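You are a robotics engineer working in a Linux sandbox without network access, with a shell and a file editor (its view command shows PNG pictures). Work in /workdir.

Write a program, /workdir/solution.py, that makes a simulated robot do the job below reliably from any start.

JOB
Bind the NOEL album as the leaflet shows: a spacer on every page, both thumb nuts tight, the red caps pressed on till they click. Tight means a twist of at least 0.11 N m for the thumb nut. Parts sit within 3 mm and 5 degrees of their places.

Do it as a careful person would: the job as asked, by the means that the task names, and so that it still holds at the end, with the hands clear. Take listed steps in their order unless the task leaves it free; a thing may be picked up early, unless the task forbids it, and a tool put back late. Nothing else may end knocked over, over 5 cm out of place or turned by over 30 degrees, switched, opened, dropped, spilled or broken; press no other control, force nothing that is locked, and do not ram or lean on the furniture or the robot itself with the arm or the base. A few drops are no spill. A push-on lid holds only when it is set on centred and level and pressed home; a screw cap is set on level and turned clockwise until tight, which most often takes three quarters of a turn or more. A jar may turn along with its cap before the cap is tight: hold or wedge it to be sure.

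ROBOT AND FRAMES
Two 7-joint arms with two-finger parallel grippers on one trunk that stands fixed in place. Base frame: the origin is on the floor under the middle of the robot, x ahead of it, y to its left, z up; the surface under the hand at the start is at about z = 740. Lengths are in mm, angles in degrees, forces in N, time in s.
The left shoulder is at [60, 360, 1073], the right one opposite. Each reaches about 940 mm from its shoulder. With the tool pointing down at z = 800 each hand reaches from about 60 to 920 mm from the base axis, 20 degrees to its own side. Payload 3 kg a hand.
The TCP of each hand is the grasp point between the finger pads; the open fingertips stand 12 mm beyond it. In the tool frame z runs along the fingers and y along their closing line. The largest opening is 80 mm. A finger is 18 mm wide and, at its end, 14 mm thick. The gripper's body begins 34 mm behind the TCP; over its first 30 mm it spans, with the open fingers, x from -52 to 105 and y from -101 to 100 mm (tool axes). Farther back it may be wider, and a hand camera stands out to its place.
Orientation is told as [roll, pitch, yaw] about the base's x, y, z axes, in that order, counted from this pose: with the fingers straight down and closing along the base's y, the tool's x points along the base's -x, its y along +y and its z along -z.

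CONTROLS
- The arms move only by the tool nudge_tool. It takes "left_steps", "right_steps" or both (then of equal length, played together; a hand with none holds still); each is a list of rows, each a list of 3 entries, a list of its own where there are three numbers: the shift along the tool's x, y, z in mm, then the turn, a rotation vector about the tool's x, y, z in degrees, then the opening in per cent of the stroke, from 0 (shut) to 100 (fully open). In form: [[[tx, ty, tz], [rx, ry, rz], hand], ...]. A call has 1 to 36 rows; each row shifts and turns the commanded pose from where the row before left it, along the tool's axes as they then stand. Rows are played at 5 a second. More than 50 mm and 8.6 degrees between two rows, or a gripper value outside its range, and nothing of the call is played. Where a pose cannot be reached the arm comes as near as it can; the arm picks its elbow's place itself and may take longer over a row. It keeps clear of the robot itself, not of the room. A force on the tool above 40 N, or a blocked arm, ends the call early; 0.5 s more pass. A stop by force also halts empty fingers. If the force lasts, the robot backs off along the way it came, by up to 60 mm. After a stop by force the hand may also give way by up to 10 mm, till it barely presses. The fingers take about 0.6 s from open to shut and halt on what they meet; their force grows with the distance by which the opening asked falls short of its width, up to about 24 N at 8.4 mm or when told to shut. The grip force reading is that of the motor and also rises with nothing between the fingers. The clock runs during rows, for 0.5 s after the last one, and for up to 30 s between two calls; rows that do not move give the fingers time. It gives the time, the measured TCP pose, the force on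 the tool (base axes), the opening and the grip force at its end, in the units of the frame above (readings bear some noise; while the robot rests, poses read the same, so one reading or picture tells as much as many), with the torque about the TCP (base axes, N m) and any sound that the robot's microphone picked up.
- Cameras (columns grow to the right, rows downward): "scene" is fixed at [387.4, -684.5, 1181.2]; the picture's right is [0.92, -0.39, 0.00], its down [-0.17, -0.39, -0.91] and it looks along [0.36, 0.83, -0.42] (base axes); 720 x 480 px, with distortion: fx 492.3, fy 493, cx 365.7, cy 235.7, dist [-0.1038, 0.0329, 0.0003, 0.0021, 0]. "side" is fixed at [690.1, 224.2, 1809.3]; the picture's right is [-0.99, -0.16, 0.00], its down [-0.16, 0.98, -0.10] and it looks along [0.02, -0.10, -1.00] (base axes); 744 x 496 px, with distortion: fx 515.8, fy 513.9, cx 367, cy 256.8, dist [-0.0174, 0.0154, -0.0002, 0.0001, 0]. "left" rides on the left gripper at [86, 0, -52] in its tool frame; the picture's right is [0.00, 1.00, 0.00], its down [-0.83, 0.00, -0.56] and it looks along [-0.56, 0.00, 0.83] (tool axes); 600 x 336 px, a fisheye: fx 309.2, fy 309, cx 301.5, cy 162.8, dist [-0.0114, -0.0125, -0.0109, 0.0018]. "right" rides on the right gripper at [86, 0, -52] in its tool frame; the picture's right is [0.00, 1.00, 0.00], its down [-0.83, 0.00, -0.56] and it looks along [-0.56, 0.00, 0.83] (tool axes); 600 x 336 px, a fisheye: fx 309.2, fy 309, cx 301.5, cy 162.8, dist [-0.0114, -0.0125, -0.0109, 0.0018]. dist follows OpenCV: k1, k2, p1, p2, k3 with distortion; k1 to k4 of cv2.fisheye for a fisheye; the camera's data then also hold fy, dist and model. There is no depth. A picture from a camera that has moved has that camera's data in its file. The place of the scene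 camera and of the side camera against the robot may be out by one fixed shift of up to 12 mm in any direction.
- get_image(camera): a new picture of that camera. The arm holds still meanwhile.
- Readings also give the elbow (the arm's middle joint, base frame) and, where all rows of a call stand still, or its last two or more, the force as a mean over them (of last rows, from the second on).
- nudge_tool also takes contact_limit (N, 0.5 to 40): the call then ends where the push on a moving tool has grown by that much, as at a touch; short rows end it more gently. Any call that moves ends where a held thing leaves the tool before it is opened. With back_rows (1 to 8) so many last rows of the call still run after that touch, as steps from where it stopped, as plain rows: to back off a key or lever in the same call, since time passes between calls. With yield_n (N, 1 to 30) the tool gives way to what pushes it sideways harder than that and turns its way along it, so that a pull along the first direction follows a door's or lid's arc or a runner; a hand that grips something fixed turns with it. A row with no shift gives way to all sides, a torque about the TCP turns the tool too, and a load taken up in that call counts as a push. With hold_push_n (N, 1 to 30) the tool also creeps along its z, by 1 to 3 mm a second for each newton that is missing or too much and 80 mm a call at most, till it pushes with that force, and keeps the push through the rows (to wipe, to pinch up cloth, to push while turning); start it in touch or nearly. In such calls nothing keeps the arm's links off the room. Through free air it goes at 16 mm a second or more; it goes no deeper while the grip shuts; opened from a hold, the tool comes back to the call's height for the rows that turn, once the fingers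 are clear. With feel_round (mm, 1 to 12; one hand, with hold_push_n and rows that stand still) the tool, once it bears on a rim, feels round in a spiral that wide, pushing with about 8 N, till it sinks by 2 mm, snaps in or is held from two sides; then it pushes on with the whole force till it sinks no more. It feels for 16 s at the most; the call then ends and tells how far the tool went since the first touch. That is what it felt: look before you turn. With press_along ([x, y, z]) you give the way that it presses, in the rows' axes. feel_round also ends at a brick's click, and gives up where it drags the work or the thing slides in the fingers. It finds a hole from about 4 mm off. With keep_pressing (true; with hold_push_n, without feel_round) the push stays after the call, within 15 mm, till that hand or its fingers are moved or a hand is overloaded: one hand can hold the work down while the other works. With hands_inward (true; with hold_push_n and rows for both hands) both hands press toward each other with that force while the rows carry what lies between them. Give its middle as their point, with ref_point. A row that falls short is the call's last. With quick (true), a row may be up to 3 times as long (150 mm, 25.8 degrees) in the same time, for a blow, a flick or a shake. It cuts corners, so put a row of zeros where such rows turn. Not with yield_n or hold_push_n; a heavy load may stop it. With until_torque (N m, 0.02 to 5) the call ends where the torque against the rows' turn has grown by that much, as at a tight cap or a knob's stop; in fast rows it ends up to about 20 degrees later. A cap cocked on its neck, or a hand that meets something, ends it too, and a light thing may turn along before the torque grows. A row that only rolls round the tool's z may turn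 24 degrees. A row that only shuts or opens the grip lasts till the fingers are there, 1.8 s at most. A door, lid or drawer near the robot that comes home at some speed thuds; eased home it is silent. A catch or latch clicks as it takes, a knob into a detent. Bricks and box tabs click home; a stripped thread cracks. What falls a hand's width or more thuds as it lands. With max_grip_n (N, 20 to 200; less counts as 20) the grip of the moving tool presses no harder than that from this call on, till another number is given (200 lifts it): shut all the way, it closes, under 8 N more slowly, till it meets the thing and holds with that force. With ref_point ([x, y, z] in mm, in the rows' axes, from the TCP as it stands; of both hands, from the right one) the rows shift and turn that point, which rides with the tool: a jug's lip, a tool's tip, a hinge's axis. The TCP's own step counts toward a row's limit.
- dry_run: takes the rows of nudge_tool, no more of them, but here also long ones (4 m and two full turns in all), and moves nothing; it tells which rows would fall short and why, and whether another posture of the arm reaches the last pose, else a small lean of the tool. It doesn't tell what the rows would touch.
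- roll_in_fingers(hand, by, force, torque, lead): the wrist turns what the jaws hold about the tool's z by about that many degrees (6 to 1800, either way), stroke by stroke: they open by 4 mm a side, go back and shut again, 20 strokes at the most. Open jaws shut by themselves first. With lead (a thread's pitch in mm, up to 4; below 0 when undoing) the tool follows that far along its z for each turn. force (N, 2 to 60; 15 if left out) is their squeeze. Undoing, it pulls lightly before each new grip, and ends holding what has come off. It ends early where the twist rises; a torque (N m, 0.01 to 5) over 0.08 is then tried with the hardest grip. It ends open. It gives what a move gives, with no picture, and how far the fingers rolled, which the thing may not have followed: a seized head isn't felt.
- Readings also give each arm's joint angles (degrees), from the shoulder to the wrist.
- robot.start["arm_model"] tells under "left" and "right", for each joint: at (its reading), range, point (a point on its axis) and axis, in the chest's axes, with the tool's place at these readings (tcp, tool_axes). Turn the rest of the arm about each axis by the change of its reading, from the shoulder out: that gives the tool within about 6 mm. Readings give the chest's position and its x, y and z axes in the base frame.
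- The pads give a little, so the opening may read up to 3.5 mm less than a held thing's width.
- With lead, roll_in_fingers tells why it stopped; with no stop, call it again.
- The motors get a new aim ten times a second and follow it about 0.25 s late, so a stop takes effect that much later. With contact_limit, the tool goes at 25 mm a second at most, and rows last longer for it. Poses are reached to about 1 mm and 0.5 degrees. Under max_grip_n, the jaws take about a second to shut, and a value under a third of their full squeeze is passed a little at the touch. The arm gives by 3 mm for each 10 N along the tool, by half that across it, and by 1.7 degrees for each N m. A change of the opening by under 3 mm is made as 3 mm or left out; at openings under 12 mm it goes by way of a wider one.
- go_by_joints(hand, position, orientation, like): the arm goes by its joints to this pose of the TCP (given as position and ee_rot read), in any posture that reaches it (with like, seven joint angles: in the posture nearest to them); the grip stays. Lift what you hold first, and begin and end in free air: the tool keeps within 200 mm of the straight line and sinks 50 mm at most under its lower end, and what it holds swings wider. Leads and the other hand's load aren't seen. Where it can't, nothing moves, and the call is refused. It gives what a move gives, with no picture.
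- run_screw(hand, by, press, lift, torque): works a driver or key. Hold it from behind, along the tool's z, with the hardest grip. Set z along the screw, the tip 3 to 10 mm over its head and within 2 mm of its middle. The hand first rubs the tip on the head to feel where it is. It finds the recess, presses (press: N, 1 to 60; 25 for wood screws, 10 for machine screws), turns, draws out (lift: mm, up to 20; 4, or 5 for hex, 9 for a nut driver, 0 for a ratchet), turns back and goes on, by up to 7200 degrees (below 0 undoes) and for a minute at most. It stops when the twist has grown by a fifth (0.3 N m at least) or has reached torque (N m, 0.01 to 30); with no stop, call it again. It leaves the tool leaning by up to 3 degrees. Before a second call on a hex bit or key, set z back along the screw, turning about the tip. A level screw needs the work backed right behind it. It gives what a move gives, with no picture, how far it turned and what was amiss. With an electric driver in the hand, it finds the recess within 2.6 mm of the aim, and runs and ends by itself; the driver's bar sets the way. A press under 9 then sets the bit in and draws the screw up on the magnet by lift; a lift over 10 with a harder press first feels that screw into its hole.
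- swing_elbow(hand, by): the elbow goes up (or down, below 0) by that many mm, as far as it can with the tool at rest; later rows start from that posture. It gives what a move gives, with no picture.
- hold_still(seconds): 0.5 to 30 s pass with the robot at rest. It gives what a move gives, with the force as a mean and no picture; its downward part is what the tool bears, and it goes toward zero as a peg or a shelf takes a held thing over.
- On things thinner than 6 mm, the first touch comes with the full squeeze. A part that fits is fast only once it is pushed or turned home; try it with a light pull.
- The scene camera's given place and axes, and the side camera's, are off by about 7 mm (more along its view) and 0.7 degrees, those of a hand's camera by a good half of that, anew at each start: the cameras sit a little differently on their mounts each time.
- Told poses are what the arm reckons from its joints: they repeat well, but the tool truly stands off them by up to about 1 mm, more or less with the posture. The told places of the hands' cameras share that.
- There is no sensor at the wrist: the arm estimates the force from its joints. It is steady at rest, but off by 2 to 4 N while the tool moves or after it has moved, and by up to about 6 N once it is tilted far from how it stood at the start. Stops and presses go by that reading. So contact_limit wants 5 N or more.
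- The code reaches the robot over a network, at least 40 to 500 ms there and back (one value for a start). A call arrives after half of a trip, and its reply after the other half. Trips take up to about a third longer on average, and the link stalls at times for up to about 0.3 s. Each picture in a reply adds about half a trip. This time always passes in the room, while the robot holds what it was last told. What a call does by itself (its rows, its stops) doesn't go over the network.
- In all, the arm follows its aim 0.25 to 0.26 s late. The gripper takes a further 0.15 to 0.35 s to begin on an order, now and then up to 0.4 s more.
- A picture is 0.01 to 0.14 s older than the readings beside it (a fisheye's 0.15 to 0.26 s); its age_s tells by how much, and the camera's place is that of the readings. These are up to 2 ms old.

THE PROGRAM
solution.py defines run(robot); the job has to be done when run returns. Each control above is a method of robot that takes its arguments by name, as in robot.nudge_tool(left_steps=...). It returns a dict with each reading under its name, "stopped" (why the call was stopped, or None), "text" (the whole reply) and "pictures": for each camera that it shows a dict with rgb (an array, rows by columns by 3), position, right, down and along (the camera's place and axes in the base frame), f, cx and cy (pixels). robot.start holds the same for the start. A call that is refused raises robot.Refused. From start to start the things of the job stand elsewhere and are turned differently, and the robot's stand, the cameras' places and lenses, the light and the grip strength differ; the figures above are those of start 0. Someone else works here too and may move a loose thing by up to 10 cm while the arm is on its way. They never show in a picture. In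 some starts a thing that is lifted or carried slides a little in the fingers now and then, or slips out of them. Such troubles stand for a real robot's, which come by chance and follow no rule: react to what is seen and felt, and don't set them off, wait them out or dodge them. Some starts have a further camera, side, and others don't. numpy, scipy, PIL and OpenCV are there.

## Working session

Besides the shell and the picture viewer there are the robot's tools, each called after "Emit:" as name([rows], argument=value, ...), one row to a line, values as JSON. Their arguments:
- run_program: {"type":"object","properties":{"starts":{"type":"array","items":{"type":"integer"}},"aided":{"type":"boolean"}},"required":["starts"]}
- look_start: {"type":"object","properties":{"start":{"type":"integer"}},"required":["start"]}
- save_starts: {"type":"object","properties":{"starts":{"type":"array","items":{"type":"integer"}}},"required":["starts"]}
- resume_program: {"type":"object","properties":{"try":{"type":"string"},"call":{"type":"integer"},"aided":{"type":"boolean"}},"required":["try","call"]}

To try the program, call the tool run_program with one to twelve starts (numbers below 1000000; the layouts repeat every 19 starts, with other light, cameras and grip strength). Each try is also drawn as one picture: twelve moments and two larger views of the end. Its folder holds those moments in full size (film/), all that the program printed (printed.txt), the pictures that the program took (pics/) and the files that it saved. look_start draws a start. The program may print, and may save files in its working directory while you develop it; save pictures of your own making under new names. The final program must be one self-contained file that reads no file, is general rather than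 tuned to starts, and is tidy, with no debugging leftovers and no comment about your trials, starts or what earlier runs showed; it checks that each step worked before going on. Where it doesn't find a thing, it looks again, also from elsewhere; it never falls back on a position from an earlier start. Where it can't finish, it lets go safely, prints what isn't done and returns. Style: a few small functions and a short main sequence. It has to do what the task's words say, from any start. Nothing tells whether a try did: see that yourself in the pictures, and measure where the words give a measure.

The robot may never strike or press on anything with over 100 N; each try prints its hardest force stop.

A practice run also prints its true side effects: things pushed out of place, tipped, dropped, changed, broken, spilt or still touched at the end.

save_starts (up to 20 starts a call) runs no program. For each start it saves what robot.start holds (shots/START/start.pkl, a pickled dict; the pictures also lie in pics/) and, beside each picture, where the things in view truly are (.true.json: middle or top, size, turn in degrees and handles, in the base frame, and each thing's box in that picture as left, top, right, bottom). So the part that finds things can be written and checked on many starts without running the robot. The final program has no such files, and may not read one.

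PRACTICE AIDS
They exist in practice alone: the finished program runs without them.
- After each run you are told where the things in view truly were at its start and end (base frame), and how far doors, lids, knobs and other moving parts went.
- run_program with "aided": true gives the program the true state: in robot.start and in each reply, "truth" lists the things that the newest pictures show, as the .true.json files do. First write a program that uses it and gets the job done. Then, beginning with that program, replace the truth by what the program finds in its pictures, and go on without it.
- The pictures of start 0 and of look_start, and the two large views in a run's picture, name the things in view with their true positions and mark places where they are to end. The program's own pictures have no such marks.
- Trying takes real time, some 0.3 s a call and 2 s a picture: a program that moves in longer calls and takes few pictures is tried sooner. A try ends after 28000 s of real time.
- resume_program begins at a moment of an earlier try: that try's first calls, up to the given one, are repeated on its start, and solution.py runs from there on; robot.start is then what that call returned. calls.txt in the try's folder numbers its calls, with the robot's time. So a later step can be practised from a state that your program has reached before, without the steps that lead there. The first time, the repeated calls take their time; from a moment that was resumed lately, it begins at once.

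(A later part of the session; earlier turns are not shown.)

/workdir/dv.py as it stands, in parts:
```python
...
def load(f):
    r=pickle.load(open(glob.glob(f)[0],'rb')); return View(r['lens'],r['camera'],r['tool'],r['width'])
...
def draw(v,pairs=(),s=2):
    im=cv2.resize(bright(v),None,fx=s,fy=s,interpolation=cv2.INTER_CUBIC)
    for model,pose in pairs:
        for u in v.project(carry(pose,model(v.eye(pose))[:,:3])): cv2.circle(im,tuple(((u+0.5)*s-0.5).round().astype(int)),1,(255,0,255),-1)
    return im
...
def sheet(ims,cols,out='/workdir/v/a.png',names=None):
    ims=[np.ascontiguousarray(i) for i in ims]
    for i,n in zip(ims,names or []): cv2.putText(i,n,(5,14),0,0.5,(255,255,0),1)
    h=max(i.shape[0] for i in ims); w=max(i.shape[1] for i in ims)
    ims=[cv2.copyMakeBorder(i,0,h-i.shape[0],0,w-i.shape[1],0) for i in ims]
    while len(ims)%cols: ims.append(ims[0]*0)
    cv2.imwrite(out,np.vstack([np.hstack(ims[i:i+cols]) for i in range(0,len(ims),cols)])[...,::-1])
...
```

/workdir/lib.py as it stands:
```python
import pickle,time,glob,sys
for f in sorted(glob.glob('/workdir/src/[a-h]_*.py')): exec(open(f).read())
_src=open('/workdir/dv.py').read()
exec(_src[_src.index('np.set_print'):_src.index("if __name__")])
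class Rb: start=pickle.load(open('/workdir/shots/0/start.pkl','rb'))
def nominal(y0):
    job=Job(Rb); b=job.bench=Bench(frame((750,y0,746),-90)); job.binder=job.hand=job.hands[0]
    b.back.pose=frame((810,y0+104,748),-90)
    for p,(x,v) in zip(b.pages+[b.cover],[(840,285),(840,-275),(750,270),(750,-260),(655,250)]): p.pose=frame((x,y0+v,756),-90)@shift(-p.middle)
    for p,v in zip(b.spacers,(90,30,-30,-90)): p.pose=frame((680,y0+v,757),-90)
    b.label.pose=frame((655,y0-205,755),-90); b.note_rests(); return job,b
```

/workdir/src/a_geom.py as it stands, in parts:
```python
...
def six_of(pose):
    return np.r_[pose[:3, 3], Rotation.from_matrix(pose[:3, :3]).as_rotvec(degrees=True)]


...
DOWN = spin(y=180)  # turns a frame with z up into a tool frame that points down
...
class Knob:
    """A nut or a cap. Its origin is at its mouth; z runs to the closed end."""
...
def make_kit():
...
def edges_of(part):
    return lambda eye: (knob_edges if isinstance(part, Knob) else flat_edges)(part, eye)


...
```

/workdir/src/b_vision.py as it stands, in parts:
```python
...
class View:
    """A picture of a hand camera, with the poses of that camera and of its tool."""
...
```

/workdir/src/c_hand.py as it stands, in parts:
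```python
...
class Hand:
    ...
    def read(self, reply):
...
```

```bash
cd /workdir && for s in 1 3; do echo "=== $s"; awk '/screw thumb/{p=1} p' runs/009_start$s/printed.txt | grep -v measure_knob | cut -c1-170 | head -90; done; ls runs/009_start1 | head -30; cat runs/009_start1/calls.txt | sed -n 225,262p | cut -c1-200
```

```text
=== 1
[218] screw thumb nut left t=324.1 real=412
[220] pick thumb nut left 
[225]   #68 check_load [ 0.02 -0.1   0.19  0.11 -0.37 -0.  ] 0.91
[227]   #69 check_load [ 0.34  0.85 -0.26  0.04  0.16 -0.  ] 0.8
[227]   #69 sight [-4.73 -2.26  0.9   0.   -0.01 -0.59] 0.65
[228]   over [ 0.06 -0.05  7.97] F [-0.2 -2.  -0.2] M [0.09, -0.08, 0.0] w 15.6 tilt 0.2 twist 1
[230]   stop stopped in row 8 (left hand): the force on the tool changed by as much as was asked; the commanded pose now li
[230]   down [ 0.26 -0.15  3.87] F [ 0.5 -1.9  0.4] M [0.17, 0.06, 0.08] w 15.6 tilt 0.2 twist 1
[232] time: 380.6 | left_position: [788.3, 144.6, 799.0] | left_ee_rot: [-0.6, 0.5, -61.5] | left_force: [0.8, -1.5, 0.5] | left_mean force: [0.67, -1.22, 0.63] | left_mo
[232]   rolled [1.6  2.03 5.76] F [ 0.8 -1.5  0.5] M [-0.04, 0.11, 0.05] w 25.8 tilt 0.8 twist -0
[233] {'stopped': None, 'time': 380.6, 'fingers rolled': 540.0, 'strokes': 5}
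[234]   stop the jaws are shut, and hold nothing
[234] time: 383.6 | left_position: [788.3, 144.6, 799.0] | left_ee_rot: [-0.6, 0.5, -61.5] | left_force: [0.7, -1.5, 0.5] | left_mean force: [0.75, -1.5, 0.51] | left_mom
[234]   rolled [1.6  2.03 5.76] F [ 0.7 -1.5  0.5] M [-0.04, 0.1, 0.05] w 0.0 tilt 0.8 twist -0
[236]   stop the jaws are shut, and hold nothing
[236] time: 385.8 | left_position: [788.3, 144.6, 799.0] | left_ee_rot: [-0.6, 0.5, -61.5] | left_force: [0.7, -1.5, 0.5] | left_mean force: [0.77, -1.5, 0.51] | left_mom
[236]   rolled [1.6  2.03 5.76] F [ 0.7 -1.5  0.5] M [-0.06, 0.11, 0.05] w 0.0 tilt 0.8 twist -0
[240]   #75 screw [-2.04 -0.38  2.84  0.2  -0.06  0.  ] 0.42
[240] screw thumb nut left t=389.0 real=651
[243] pick thumb nut right 
[248]   #77 check_load [ 0.82  1.02 -0.44  0.09 -0.4  -0.  ] 0.86
[248] put right 
[250]   #78 check_load [-0.38 -0.6   0.16  0.1  -0.15 -0.  ] 0.8
[256] pick thumb nut left 
[261]   #80 check_load [ 0.56 -0.26 -0.37  0.06 -0.31 -0.  ] 0.81
[263]   #81 check_load [-1.75  1.56 -0.2   0.05  0.13  0.  ] 0.74
[263]   #81 sight [ 3.05  4.38  0.04 -0.   -0.   -0.12] 0.59
[265]   over [-0.05 -0.05  7.82] F [-0.5 -1.6 -0.3] M [0.0, -0.03, -0.05] w 16.0 tilt 4.0 twist -69
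[267]   stop stopped in row 7 (left hand): the force on the tool changed by as much as was asked; the commanded pose now li
[267]   down [-0.17 -0.37  3.61] F [ 0.4 -1.6  1.4] M [0.02, 0.03, 0.07] w 16.0 tilt 3.9 twist -69
[269]   stop the grip shut on nothing
[269] time: 453.6 | left_position: [829.8, 137.8, 796.0] | left_ee_rot: [3.3, -1.7, -10.7] | left_force: [0.8, -1.5, 2.0] | left_mean force: [0.66, -1.16, 2.98] | left_mo
[269]   rolled [-4.37  0.65  1.54] F [ 0.8 -1.5  2. ] M [-0.09, 0.18, 0.03] w 0.0 tilt 3.7 twist 50
[270] {'stopped': 'the grip shut on nothing', 'time': 453.6, 'fingers rolled': 60.0, 'strokes': 1}
[271]   stop the jaws are shut, and hold nothing
[271] time: 455.7 | left_position: [829.8, 137.9, 796.0] | left_ee_rot: [3.3, -1.8, -10.7] | left_force: [0.9, -1.3, 1.8] | left_mean force: [0.81, -1.25, 1.86] | left_mo
[271]   rolled [-4.34  0.75  1.53] F [ 0.9 -1.3  1.8] M [-0.08, 0.18, 0.03] w 0.0 tilt 3.8 twist 50
[273]   stop the jaws are shut, and hold nothing
[273] time: 457.8 | left_position: [829.8, 137.9, 796.0] | left_ee_rot: [3.3, -1.8, -10.7] | left_force: [0.8, -1.3, 1.9] | left_mean force: [0.84, -1.29, 1.84] | left_mo
[273]   rolled [-4.34  0.75  1.53] F [ 0.8 -1.3  1.9] M [-0.07, 0.18, 0.03] w 0.0 tilt 3.8 twist 50
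[277]   #87 screw [ 0.04 -0.   -3.14  0.02  0.27 -0.  ] 0.37
[277] label left t=460.8 real=770
[279]   #88 measure_flat [ 4.02  0.93  0.48  0.04  0.02 -0.16] 0.86
[279] pick label left 
[284]   #89 measure_held_flat [ 0.87  1.54  0.3  -0.02 -0.28 -0.08] 0.9
[284] thread label front cover left 
[286]   #90 measure_held_flat [ 0.22  0.25 -0.46  0.02 -0.04  0.12] 0.82
[286]   #90 sight [ 1.31 -0.78 -2.34  0.    0.02  0.35] 0.82
[291]   #91 measure_held_flat [ 0.88 -0.3  -0.31  0.01 -0.56 -0.15] 0.84
[294]   #92 thread [ 0.42  1.63 -0.91  0.   -0.02  0.09] 0.84
[294] press cap left t=483.8 real=821
[297] pick cap right 
[302]   #94 check_load [ 1.85  1.45 -1.45  0.01  0.26 -0.  ] 0.74
[302] put right 
[304]   #95 check_load [ 0.44 -0.11  0.06 -0.05  0.1  -0.  ] 0.79
[310] pick cap left 
[315]   #97 check_load [ 2.18 -0.84 -1.49  0.04  0.33  0.  ] 0.74
[317]   #98 check_load [-0.02  1.5  -0.14 -0.03  0.23  0.  ] 0.75
[317]   #98 sight [-0.11  0.56 -0.18 -0.    0.    0.33] 0.75
[319]   over [ 0.05 -0.07  7.31] F [-0.1 -0.9  0.3] M [-0.05, 0.09, 0.0] w 12.2 tilt 0.4 twist -6
[321]   stop stopped in row 9 (left hand): the force on the tool changed by as much as was asked; the commanded pose now li
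[321]   down [ 0.58 -0.46  2.81] F [ 0.3 -1.8  0.9] M [0.15, 0.03, 0.0] w 12.2 tilt 0.5 twist -6
[323]   push 8 [ 1.93 -1.11  2.62] F [-0.5 -1.7  7.9] M [0.16, 0.05, 0.02] w 12.2 tilt 0.7 twist -6
[323] time: 532.1 | left_position: [812.5, 106.7, 797.5] | left_ee_rot: [0.4, -0.6, -69.5] | left_force: [-0.5, -1.7, 7.9] | left_mean force: [-1.41, -1.26, 7.25] | left_
[324]   push 16 [ 2.9  -1.34  2.13] F [-1.6 -1.9 15.2] M [0.15, 0.09, 0.02] w 12.2 tilt 1.0 twist -6
[325]   push 28 [ 4.86 -1.14 -0.16] F [-1.9 -0.2 26.5] M [0.05, 0.19, 0.03] w 12.2 tilt 1.2 twist -6
job.press(cap, (x, 0, bench.label.thick))
    ~~~~~~~~~^^^^^^^^^^^^^^^^^^^^^^^^^^^^^^^^
  File "solution.py", line 1348, in g
    return f(job, *a, **k)
  File "solution.py", line 1382, in press
    job.release(30); cap.pose=seat; job.bench.bound.append(cap)
    ~~~~~~~~~~~^^^^
  File "solution.py", line 1082, in release
    self.hand.lift(rise)
    ~~~~~~~~~~~~~~^^^^^^
  File "solution.py", line 588, in lift
    self.move(shift(z=height) @ self.pose, pace=pace, rest=2)
    ~~~~~~~~~^^^^^^^^^^^^^^^^^^^^^^^^^^^^^^^^^^^^^^^^^^^^^^^^
  File "solution.py", line 580, in move
    raise Trouble(f"the {self.name} hand fell short of its goal")
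<run_path>.Trouble: the left hand fell short of its goal

[328] END 540.4 931
=== 3
[218] screw thumb nut left t=308.9 real=380
[220] pick thumb nut left 
[225]   #68 check_load [-0.37  0.18  0.11 -0.12  0.08 -0.  ] 0.78
[227]   #69 check_load [-0.12  0.55 -1.81 -0.11  0.11  0.  ] 0.61
[227]   #69 sight [-0.59 -1.51 -0.84 -0.    0.    0.28] 0.62
[231]   over [-0.1   0.28  6.84] F [0.8 0.5 1.4] M [-0.2, 0.08, 0.03] w 15.8 tilt 8.3 twist 0
[233]   stop stopped in row 7 (left hand): the force on the tool changed by as much as was asked; the commanded pose now li
[233]   down [0.5  0.18 3.94] F [0.7 1.  1.6] M [-0.18, 0.08, 0.12] w 15.8 tilt 8.3 twist 0
[235] time: 369.9 | left_position: [788.9, 238.3, 798.9] | left_ee_rot: [0.4, 8.4, -54.4] | left_force: [0.7, 1.1, -0.1] | left_mean force: [0.65, 1.11, -0.06] | left_mom
[235]   rolled [ 1.31 -0.97  5.14] F [ 0.7  1.1 -0.1] M [-0.23, 0.14, -0.02] w 26.1 tilt 8.4 twist 0
[236] {'stopped': None, 'time': 369.9, 'fingers rolled': 540.0, 'strokes': 5}
[237] time: 409.7 | left_position: [788.0, 237.9, 798.8] | left_ee_rot: [0.4, 8.6, -54.3] | left_force: [1.7, 0.7, 0.0] | left_mean force: [1.66, 0.64, -0.01] | left_mome
[237]   rolled [ 0.38 -1.32  5.04] F [1.7 0.7 0. ] M [-0.34, 0.34, -0.25] w 26.1 tilt 8.6 twist 0
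[239] time: 448.6 | left_position: [787.7, 238.6, 800.5] | left_ee_rot: [0.5, 8.5, -55.0] | left_force: [-0.1, 0.5, 0.2] | left_mean force: [-0.16, 0.63, 0.3] | left_mome
[239]   rolled [ 0.13 -0.62  6.74] F [-0.1  0.5  0.2] M [-0.31, -0.09, -0.24] w 25.7 tilt 8.5 twist -1
[243]   #75 screw [1.07 1.01 3.69 0.36 0.08 0.  ] 0.68
[243] screw thumb nut left t=451.4 real=749
[246] pick thumb nut right 
[251]   #77 check_load [ 0.72 -1.43  0.6  -0.18  0.04  0.  ] 0.75
[251] put right 
[253]   #78 check_load [ 0.07  0.26 -0.09 -0.03  0.01 -0.  ] 0.78
[259] pick thumb nut left 
[264]   #80 check_load [ 0.34  0.01 -0.15 -0.01 -0.36 -0.  ] 0.8
[266]   #81 check_load [ 1.36 -0.75 -0.86  0.05 -0.02 -0.  ] 0.79
[266]   #81 sight [ 1.3   1.66  0.59 -0.   -0.   -0.03] 0.4
[271]   over [ 0.64 -0.31  7.1 ] F [-0.1  0.3  0.6] M [-0.14, 0.05, -0.11] w 15.5 tilt 0.1 twist -1
[273]   stop stopped in row 7 (left hand): the force on the tool changed by as much as was asked; the commanded pose now li
[273]   down [ 0.74 -0.41  4.3 ] F [-0.6  1.4  1. ] M [-0.36, 0.02, -0.05] w 15.5 tilt 0.1 twist -1
[275] time: 535.5 | left_position: [830.2, 242.4, 798.2] | left_ee_rot: [-0.2, 0.2, -54.9] | left_force: [-0.6, 0.7, 0.2] | left_mean force: [-0.52, 0.71, 0.16] | left_mo
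[275]   rolled [0.47 2.02 3.6 ] F [-0.6  0.7  0.2] M [-0.24, 0.0, -0.18] w 25.7 tilt 0.3 twist -1
[276] {'stopped': None, 'time': 535.5, 'fingers rolled': 540.0, 'strokes': 5}
[277] time: 574.4 | left_position: [829.8, 242.0, 797.6] | left_ee_rot: [-0.5, 0.4, -55.2] | left_force: [0.2, 1.4, 1.2] | left_mean force: [0.18, 1.53, 1.23] | left_mome
[277]   rolled [-0.04  1.61  2.99] F [0.2 1.4 1.2] M [-0.34, 0.01, -0.11] w 25.7 tilt 0.6 twist -1
[279] time: 613.9 | left_position: [829.6, 242.2, 796.0] | left_ee_rot: [-0.8, 1.0, -55.5] | left_force: [0.5, -0.4, 0.4] | left_mean force: [0.47, -0.59, 0.24] | left_mo
[279]   rolled [-0.41  1.9   1.39] F [ 0.5 -0.4  0.4] M [-0.06, -0.03, -0.19] w 25.7 tilt 1.3 twist -2
[283]   #87 screw [-2.34  1.5  -0.05  0.31 -0.64  0.  ] 0.61
[283] label left t=616.7 real=1133
[285]   #88 measure_flat [-0.35 -2.26 -0.66  0.02 -0.01  0.21] 0.85
[285] pick label left 
[290]   #89 measure_held_flat [ 0.8  -0.5  -0.95  0.07 -0.4   0.06] 0.87
[290] thread label front cover left 
[292]   #90 measure_held_flat [-0.08 -0.24  0.09 -0.03  0.26  0.03] 0.84
[292]   #90 sight [-1.78 -3.97 -0.17  0.    0.    0.07] 0.28
Proxy(robot))
    ~~~~~~~~~~~~~~~~~~~~~~~~~~~~~~~~~~~~~^^^^^^^^^^^^^^
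  File "solution.py", line 1282, in run
    job.label()
    ~~~~~~~~~^^
  File "solution.py", line 1348, in g
    return f(job, *a, **k)
  File "solution.py", line 1192, in label
    self.thread(label, cover, edges_of(cover), seat, BRAD, (30, 0, 25))
    ~~~~~~~~~~~^^^^^^^^^^^^^^^^^^^^^^^^^^^^^^^^^^^^^^^^^^^^^^^^^^^^^^^^
  File "solution.py", line 1348, in g
    return f(job, *a, **k)
  File "solution.py", line 1156, in thread
    self.sight(base, model)
    ~~~~~~~~~~^^^^^^^^^^^^^
  File "solution.py", line 1146, in sight
    raise Trouble("the album is not where it was")
<run_path>.Trouble: the album is not where it was

[292] END 629.2 1149
006_overview.pkl
007_overview.pkl
013_overview.pkl
014_overview.pkl
015_find_posts.pkl
016_inspect.pkl
017_pick.pkl
018_sight.pkl
019_thread.pkl
020_thread.pkl
021_inspect.pkl
022_pick.pkl
023_sight.pkl
024_thread.pkl
025_thread.pkl
026_inspect.pkl
027_pick.pkl
028_put.pkl
029_inspect.pkl
030_pick.pkl
031_sight.pkl
032_thread.pkl
033_thread.pkl
034_inspect.pkl
035_pick.pkl
036_sight.pkl
037_thread.pkl
038_thread.pkl
039_inspect.pkl
040_pick.pkl
225 334.8 s get_image
226 338.1 s nudge_tool
227 338.1 s get_image
228 340.2 s nudge_tool
229 340.3 s get_image
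230 342.4 s nudge_tool
231 342.5 s get_image
232 380.6 s roll_in_fingers
233 380.6 s get_image
234 383.6 s roll_in_fingers
235 383.7 s get_image
236 385.8 s roll_in_fingers
237 385.9 s get_image
238 387.1 s nudge_tool
239 389.0 s nudge_tool
240 389.1 s get_image
241 392.9 s nudge_tool
242 395.2 s nudge_tool
243 395.3 s get_image
244 397.1 s nudge_tool
245 399.3 s nudge_tool
246 400.4 s nudge_tool
247 401.8 s nudge_tool
248 401.9 s get_image
249 405.3 s nudge_tool
250 405.4 s get_image
251 407.6 s nudge_tool
252 408.8 s nudge_tool
253 410.7 s nudge_tool
254 414.7 s nudge_tool
255 418.2 s nudge_tool
256 418.3 s get_image
257 420.1 s nudge_tool
258 422.3 s nudge_tool
259 423.4 s nudge_tool
260 424.8 s nudge_tool
261 424.8 s get_image
262 430.3 s nudge_tool
```

View /workdir/runs/009_start3/film.png

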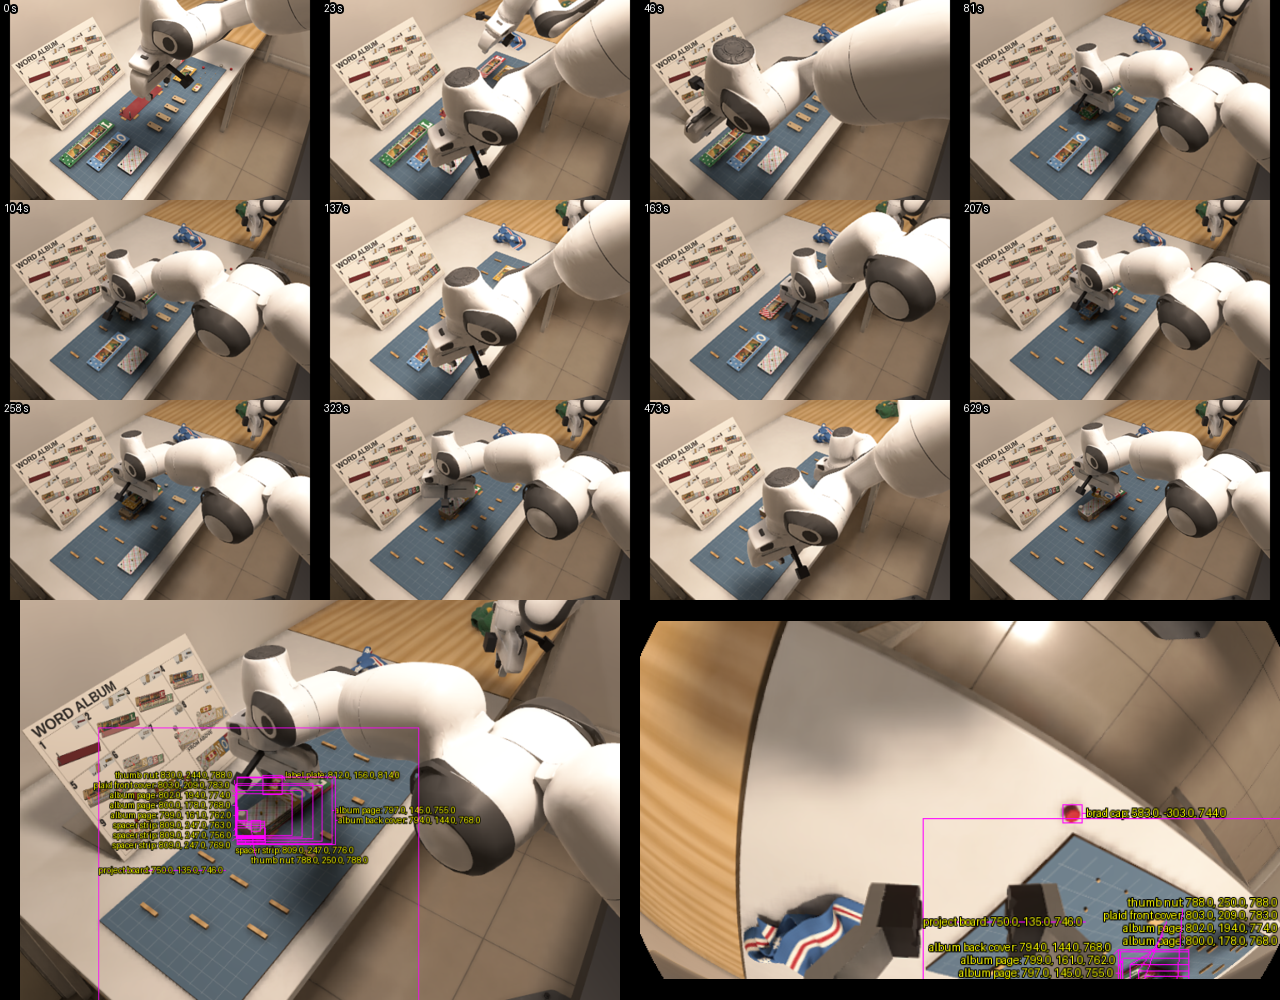

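```bash
cd /workdir && python3 dv.py 009_start1 3 0.8 68 69 70 71 72 75 81 82 83 84 87 98 && cp v/a.png v/b.png && python3 dv.py 009_start3 3 0.8 69 70 71 72 73 74 75 82 84 85 86 87; for s in 5 12 14; do echo "=== $s"; awk '/screw thumb/{p=1} /label left/{p=0} p' runs/009_start$s/printed.txt | grep -v measure_knob | grep -v "time:" | cut -c1-170 | head -60; done
```

```text
=== 5
[220] screw thumb nut left t=401.1 real=473
[223] pick thumb nut right 
[229]   #68 check_load [ 0.21  0.7  -0.05 -0.03 -0.21 -0.  ] 0.9
[229] put right 
[231]   #69 check_load [-0.91  0.24  0.85  0.02 -0.07  0.  ] 0.83
[248] pick thumb nut left 
[253]   #76 check_load [ 0.82 -0.1  -0.76  0.01 -0.33 -0.  ] 0.81
[255]   #77 check_load [ 1.51  0.69 -0.81 -0.03 -0.18 -0.  ] 0.73
[255]   #77 sight [-2.76 -0.61 -0.55 -0.   -0.    0.05] 0.59
[257]   over [-0.08 -0.04  7.42] F [ 0.8 -1.6  1. ] M [0.08, 0.18, 0.2] w 15.7 tilt 0.4 twist 0
[259]   stop stopped in row 7 (left hand): the force on the tool changed by as much as was asked; the commanded pose now li
[259]   down [ 0.32 -0.14  4.32] F [ 0.4 -1.3  1.3] M [0.04, 0.19, 0.25] w 15.7 tilt 0.4 twist 0
[261]   stop the grip shut on nothing
[261]   rolled [-0.28  0.96  2.31] F [ 0.8 -2.   1.2] M [0.23, 0.19, 0.12] w 0.0 tilt 0.5 twist 20
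[262] {'stopped': 'the grip shut on nothing', 'time': 519.1, 'fingers rolled': 340.0, 'strokes': 3}
[263]   stop the jaws are shut, and hold nothing
[263]   rolled [-0.28  0.96  2.31] F [ 0.9 -2.   1.1] M [0.24, 0.18, 0.12] w 0.0 tilt 0.5 twist 20
[265]   stop the jaws are shut, and hold nothing
[265]   rolled [-0.28  0.96  2.31] F [ 0.8 -2.   1.1] M [0.23, 0.19, 0.12] w 0.0 tilt 0.5 twist 20
[269]   #83 screw [-0.05 -1.94 -1.14  0.21  0.02  0.  ] 0.44
[269] screw thumb nut left t=529.2 real=668
[278] pick thumb nut right 
[283]   #87 check_load [ 0.51  1.24 -0.1  -0.03 -0.28 -0.  ] 0.78
[283] put right 
[285]   #88 check_load [-1.48  0.25  0.83  0.04  0.03  0.  ] 0.81
[291] pick thumb nut left 
[297]   #90 check_load [-0.04 -0.37  0.04 -0.04 -0.05  0.  ] 0.85
[299]   #91 check_load [-0.38  0.96 -0.7   0.01 -0.09  0.  ] 0.79
[299]   #91 sight [ 1.37  0.79  0.64 -0.   -0.01 -0.61] 0.61
[304]   over [ 0.05 -0.33  7.32] F [ 0.2 -1.5  0. ] M [0.07, 0.27, 0.26] w 15.7 tilt 8.1 twist -106
[306]   stop stopped in row 8 (left hand): the force on the tool changed by as much as was asked; the commanded pose now li
[306]   down [ 0.36 -0.02  3.13] F [-0.6 -1.7  0.8] M [0.04, 0.16, 0.24] w 15.7 tilt 8.2 twist -106
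[308]   rolled [-1.54  0.92  5.54] F [-0.4 -2.2 -0.3] M [0.32, 0.08, 0.29] w 25.8 tilt 8.5 twist -107
[309] {'stopped': None, 'time': 652.3, 'fingers rolled': 540.0, 'strokes': 4}
[310]   rolled [-1.64 -1.38  6.56] F [-0.1 -1.9  0.5] M [0.24, 0.06, 0.32] w 25.8 tilt 8.9 twist -107
[312]   stop the grip shut on nothing
[312]   rolled [-1.97 -0.61 10.94] F [-1.1 -1.5  1. ] M [0.29, -0.07, 0.39] w 0.0 tilt 8.6 twist 76
[316]   #97 screw [ 1.02  2.02  0.37 -0.05  0.27 -0.  ] 0.74
=== 12
[246] screw thumb nut left t=383.4 real=476
[248] pick thumb nut left 
[253]   #71 check_load [ 0.95 -1.21 -0.83 -0.09 -0.49 -0.  ] 0.75
[255]   #72 check_load [ 0.27  0.35  0.71 -0.06  0.32  0.  ] 0.73
[255]   #72 sight [-0.75 -0.39 -1.03 -0.    0.    0.38] 0.62
[256]   over [0.   0.08 7.35] F [0.3 0.2 1.8] M [0.09, 0.0, -0.05] w 16.2 tilt 0.7 twist 3
[258]   stop stopped in row 8 (left hand): the force on the tool changed by as much as was asked; the commanded pose now li
[258]   down [ 0.8  -0.02  4.15] F [1.2 0.5 2.2] M [-0.07, -0.03, 0.01] w 16.1 tilt 0.7 twist 3
[260]   rolled [ 1.71 -0.77  3.35] F [ 0.4 -0.3  0.8] M [0.03, -0.19, -0.07] w 26.0 tilt 0.9 twist 3
[261] {'stopped': None, 'time': 441.2, 'fingers rolled': 540.0, 'strokes': 5}
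[262]   rolled [ 0.95 -1.07  2.85] F [ 0.  -0.9  1.4] M [0.15, 0.03, -0.08] w 25.8 tilt 1.4 twist 3
[264]   rolled [ 1.72 -1.74  2.26] F [-0.2 -0.3  0.3] M [0.13, -0.13, 0.04] w 26.0 tilt 1.4 twist 2
[268]   #78 screw [ 1.93  0.46  0.18  0.4  -0.25  0.  ] 0.68
[268] screw thumb nut left t=521.8 real=861
[271] pick thumb nut right 
[276]   #80 check_load [ 0.51 -0.5  -0.02  0.21 -0.09  0.  ] 0.81
[276] put right 
[278]   #81 check_load [-0.27 -0.08  0.74  0.13 -0.07 -0.  ] 0.83
[284] pick thumb nut left 
[289]   #83 check_load [ 1.84 -1.37 -0.68 -0.1  -0.23 -0.  ] 0.76
[291]   #84 check_load [ 1.74  1.4  -0.14  0.05  0.17 -0.  ] 0.68
[291]   #84 sight [ 2.35  6.98 -0.16 -0.   -0.   -0.18] 0.49
[296]   over [-0.21  0.52  7.31] F [ 0.5 -0.2  1.5] M [0.17, -0.17, -0.01] w 16.0 tilt 5.2 twist -68
[298]   stop stopped in row 6 (left hand): the force on the tool changed by as much as was asked; the commanded pose now li
[298]   down [0.17 0.44 5.11] F [ 0.  -1.   2.1] M [0.15, -0.16, -0.05] w 16.0 tilt 5.2 twist -68
[300]   stop the grip shut on nothing
[300]   rolled [5.31 0.6  2.4 ] F [-1.8  0.2  1.5] M [-0.04, 0.01, -0.04] w 3.1 tilt 4.9 twist 22
[301] {'stopped': 'the grip shut on nothing', 'time': 593.4, 'fingers rolled': 90.0, 'strokes': 2}
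[302]   rolled [-4.65  7.    2.68] F [0.8 0.1 0.8] M [0.07, 0.05, -0.02] w 10.2 tilt 4.9 twist -159
[304]   rolled [-4.86  7.66  1.45] F [ 0.3 -0.4  2.2] M [0.1, -0.11, -0.21] w 10.3 tilt 5.0 twist -175
[308]   #90 screw [-1.91 -1.05 -4.78 -0.1  -0.08  0.  ] 0.43
=== 14
[226] screw thumb nut left t=382.3 real=463
[228] pick thumb nut left 
[233]   #68 check_load [ 0.61  0.4   0.05 -0.    0.03  0.  ] 0.77
[235]   #69 check_load [-1.6  -1.49 -0.    0.07  0.04 -0.  ] 0.69
[235]   #69 sight [-1.07 -1.2  -0.58 -0.    0.   -0.04] 0.66
[236]   over [-0.23  0.32  7.77] F [-1.  -0.3  1.4] M [0.12, -0.17, 0.0] w 16.1 tilt 12.1 twist -2
[238]   stop stopped in row 7 (left hand): the force on the tool changed by as much as was asked; the commanded pose now li
[238]   down [-0.16 -0.27  4.17] F [-1.1 -0.8  1.5] M [0.2, -0.15, -0.1] w 16.1 tilt 12.2 twist -2
[240]   stop the grip shut on nothing
[240]   rolled [ 2.28 -2.4  14.19] F [0.1 1.8 2.2] M [-0.11, 0.05, -0.11] w 0.0 tilt 12.7 twist 18
[241] {'stopped': 'the grip shut on nothing', 'time': 453.4, 'fingers rolled': 520.0, 'strokes': 4}
[242]   stop the jaws are shut, and hold nothing
[242]   rolled [ 2.38 -2.4  14.19] F [0.2 1.7 2. ] M [-0.09, 0.06, -0.1] w 0.0 tilt 12.7 twist 18
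[244]   stop the jaws are shut, and hold nothing
[244]   rolled [ 2.38 -2.4  14.19] F [0.3 1.6 2. ] M [-0.07, 0.06, -0.1] w 0.0 tilt 12.7 twist 18
[248]   #75 screw [-0.87 -1.32  3.07 -0.24  0.28  0.  ] 0.61
[248] screw thumb nut left t=462.9 real=678
[251] pick thumb nut right 
[256]   #77 check_load [-0.38 -0.35  0.    0.02 -0.35  0.  ] 0.84
[256] put right 
[258]   #78 check_load [ 0.97  0.2  -0.79  0.1  -0.38 -0.  ] 0.71
[264] pick thumb nut left 
[269]   #80 check_load [-0.88  0.49  0.19  0.05 -0.25 -0.  ] 0.78
[271]   #81 check_load [ 1.04  0.93 -0.84  0.1  -0.08 -0.  ] 0.81
[271]   #81 sight [-3.46  1.34 -0.27  0.    0.   -0.14] 0.38
[273]   over [0.21 0.06 7.29] F [0.9 0.8 2. ] M [0.04, 0.08, 0.05] w 15.6 tilt 0.8 twist 1
[275]   stop stopped in row 6 (left hand): the force on the tool changed by as much as was asked; the commanded pose now li
[275]   down [ 1.01 -0.34  5.49] F [0.4 2.1 2.8] M [-0.1, 0.09, 0.0] w 15.6 tilt 0.8 twist 1
[277]   stop the grip shut on nothing
[277]   rolled [0.35 1.04 2.99] F [-0.3  2.   1.1] M [-0.3, -0.03, 0.05] w 0.0 tilt 0.7 twist 31
[278] {'stopped': 'the grip shut on nothing', 'time': 534.3, 'fingers rolled': 150.0, 'strokes': 2}
[279]   stop the jaws are shut, and hold nothing
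[279]   rolled [0.35 1.04 2.99] F [-0.4  2.   0.9] M [-0.31, -0.04, 0.05] w 0.0 tilt 0.7 twist 31
[281]   stop the jaws are shut, and hold nothing
[281]   rolled [0.35 1.04 2.99] F [-0.4  2.   0.9] M [-0.31, -0.04, 0.05] w 0.0 tilt 0.7 twist 31
[285]   #87 screw [-2.12  2.21 -0.43 -0.15 -0.03 -0.  ] 0.24
```

View /workdir/v/b.png

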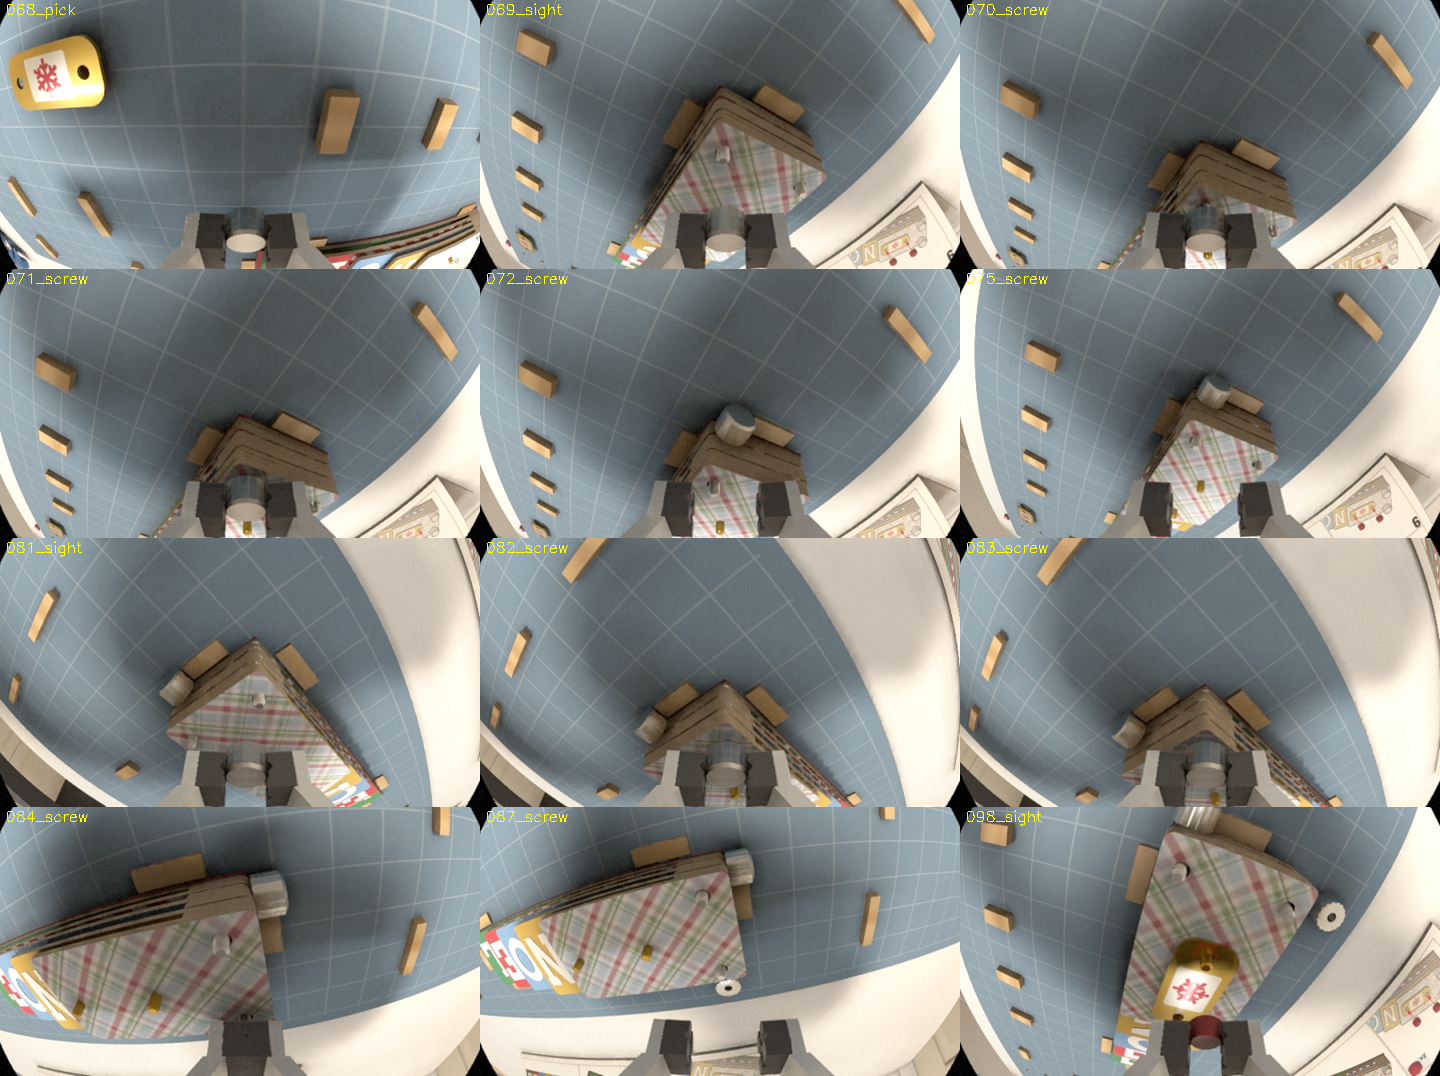

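View /workdir/v/a.png

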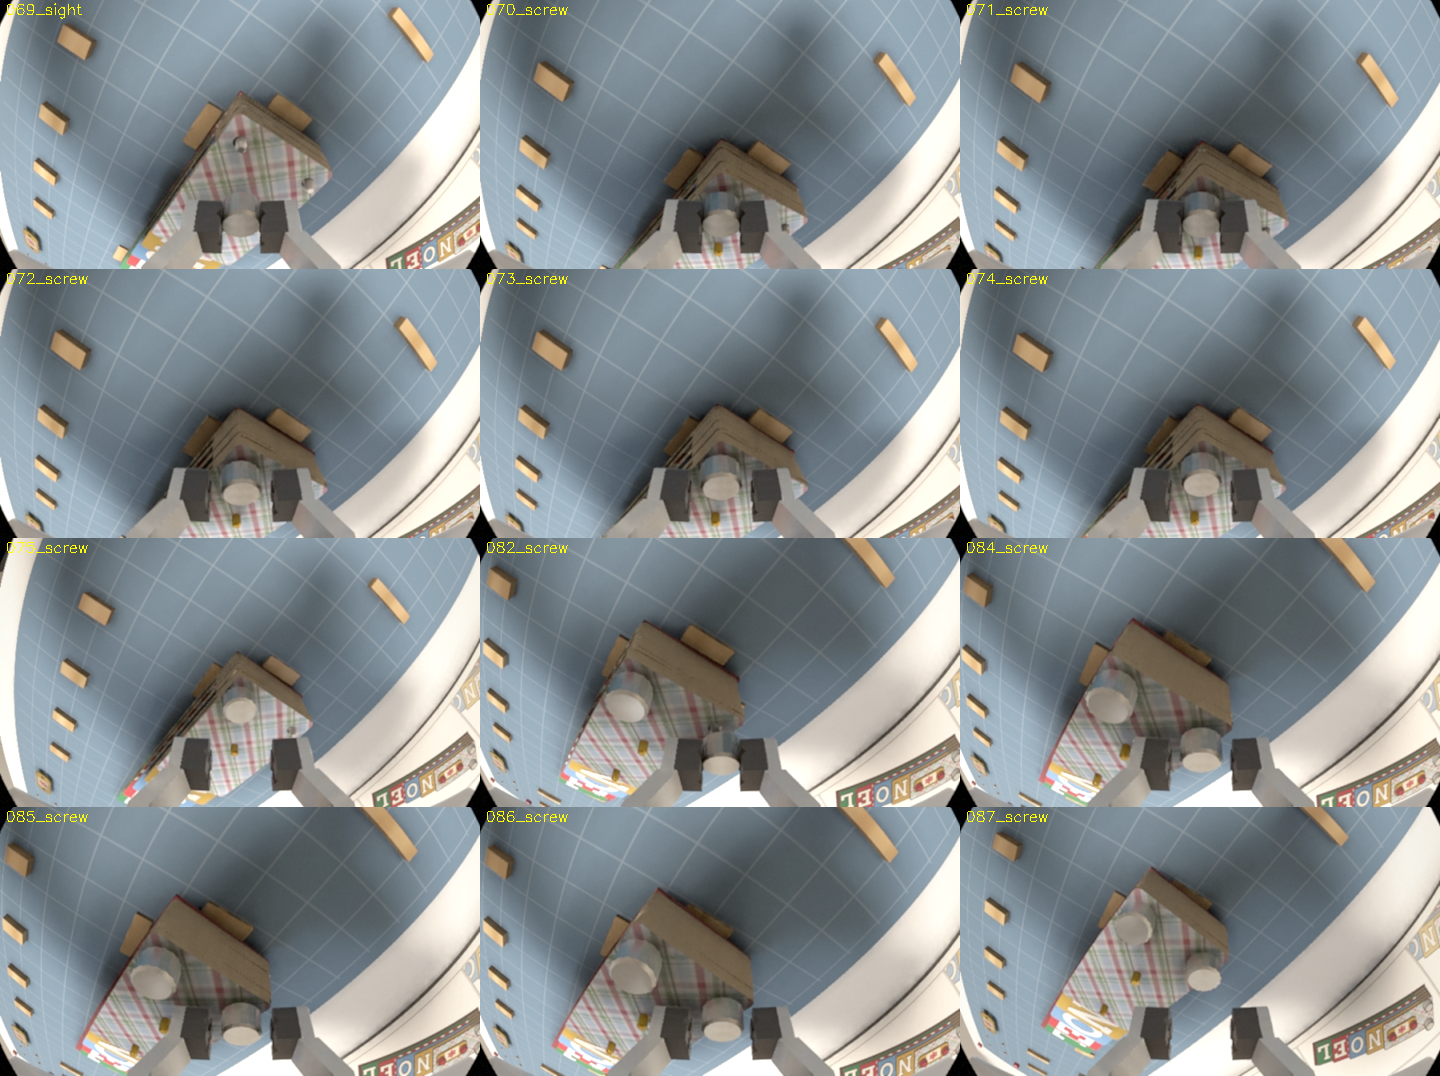

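```bash
cd /workdir && cat > t1.py <<'E'
exec(open('lib.py').read())
def rec(run,n): return pickle.load(open(glob.glob(f'runs/{run}/{n:03d}_*.pkl')[0],'rb'))
def vw(r): return View(r['lens'],r['camera'],r['tool'],r['width'])
nut=Knob('thumb nut',8.5,12); cap=Knob('cap',7,9); back,pages,spacers,cover,label=make_kit()
E
cat > t2.py <<'E'
exec(open('t1.py').read())
ims=[];names=[]
for run,n in [('009_start1',69),('009_start1',81),('009_start3',69),('009_start5',77),('009_start12',72),('009_start12',84)]:
    r=rec(run,n); v=vw(r); P=dict(r['poses'])
    im=draw(v,[(edges_of(nut),r['tool']@r['held']),(edges_of(cover),P['front cover'])],3)
    ims.append(im[330:1008,620:1300]); names.append(f'{run} {n}')
    print(run,n,six_of(r['held']@DOWN))
sheet(ims,3,names=names)
E
python3 t2.py
```

```text
009_start1 69 [ 0.09 -0.2  13.82 -0.01 -0.48 -0.1 ]
009_start1 81 [-0.27 -0.29 15.02 -0.15 -3.92 -0.1 ]
009_start3 69 [  -1.04   -0.24   14.03   10.9    -2.88 -149.47]
009_start5 77 [-0.64 -0.42 15.24 -0.11 -0.34  0.3 ]
009_start12 72 [-1.41 -0.95 15.45 -0.21 -0.7  -0.1 ]
009_start12 84 [-1.73 -0.94 14.7   0.2  -4.43 -0.1 ]
```

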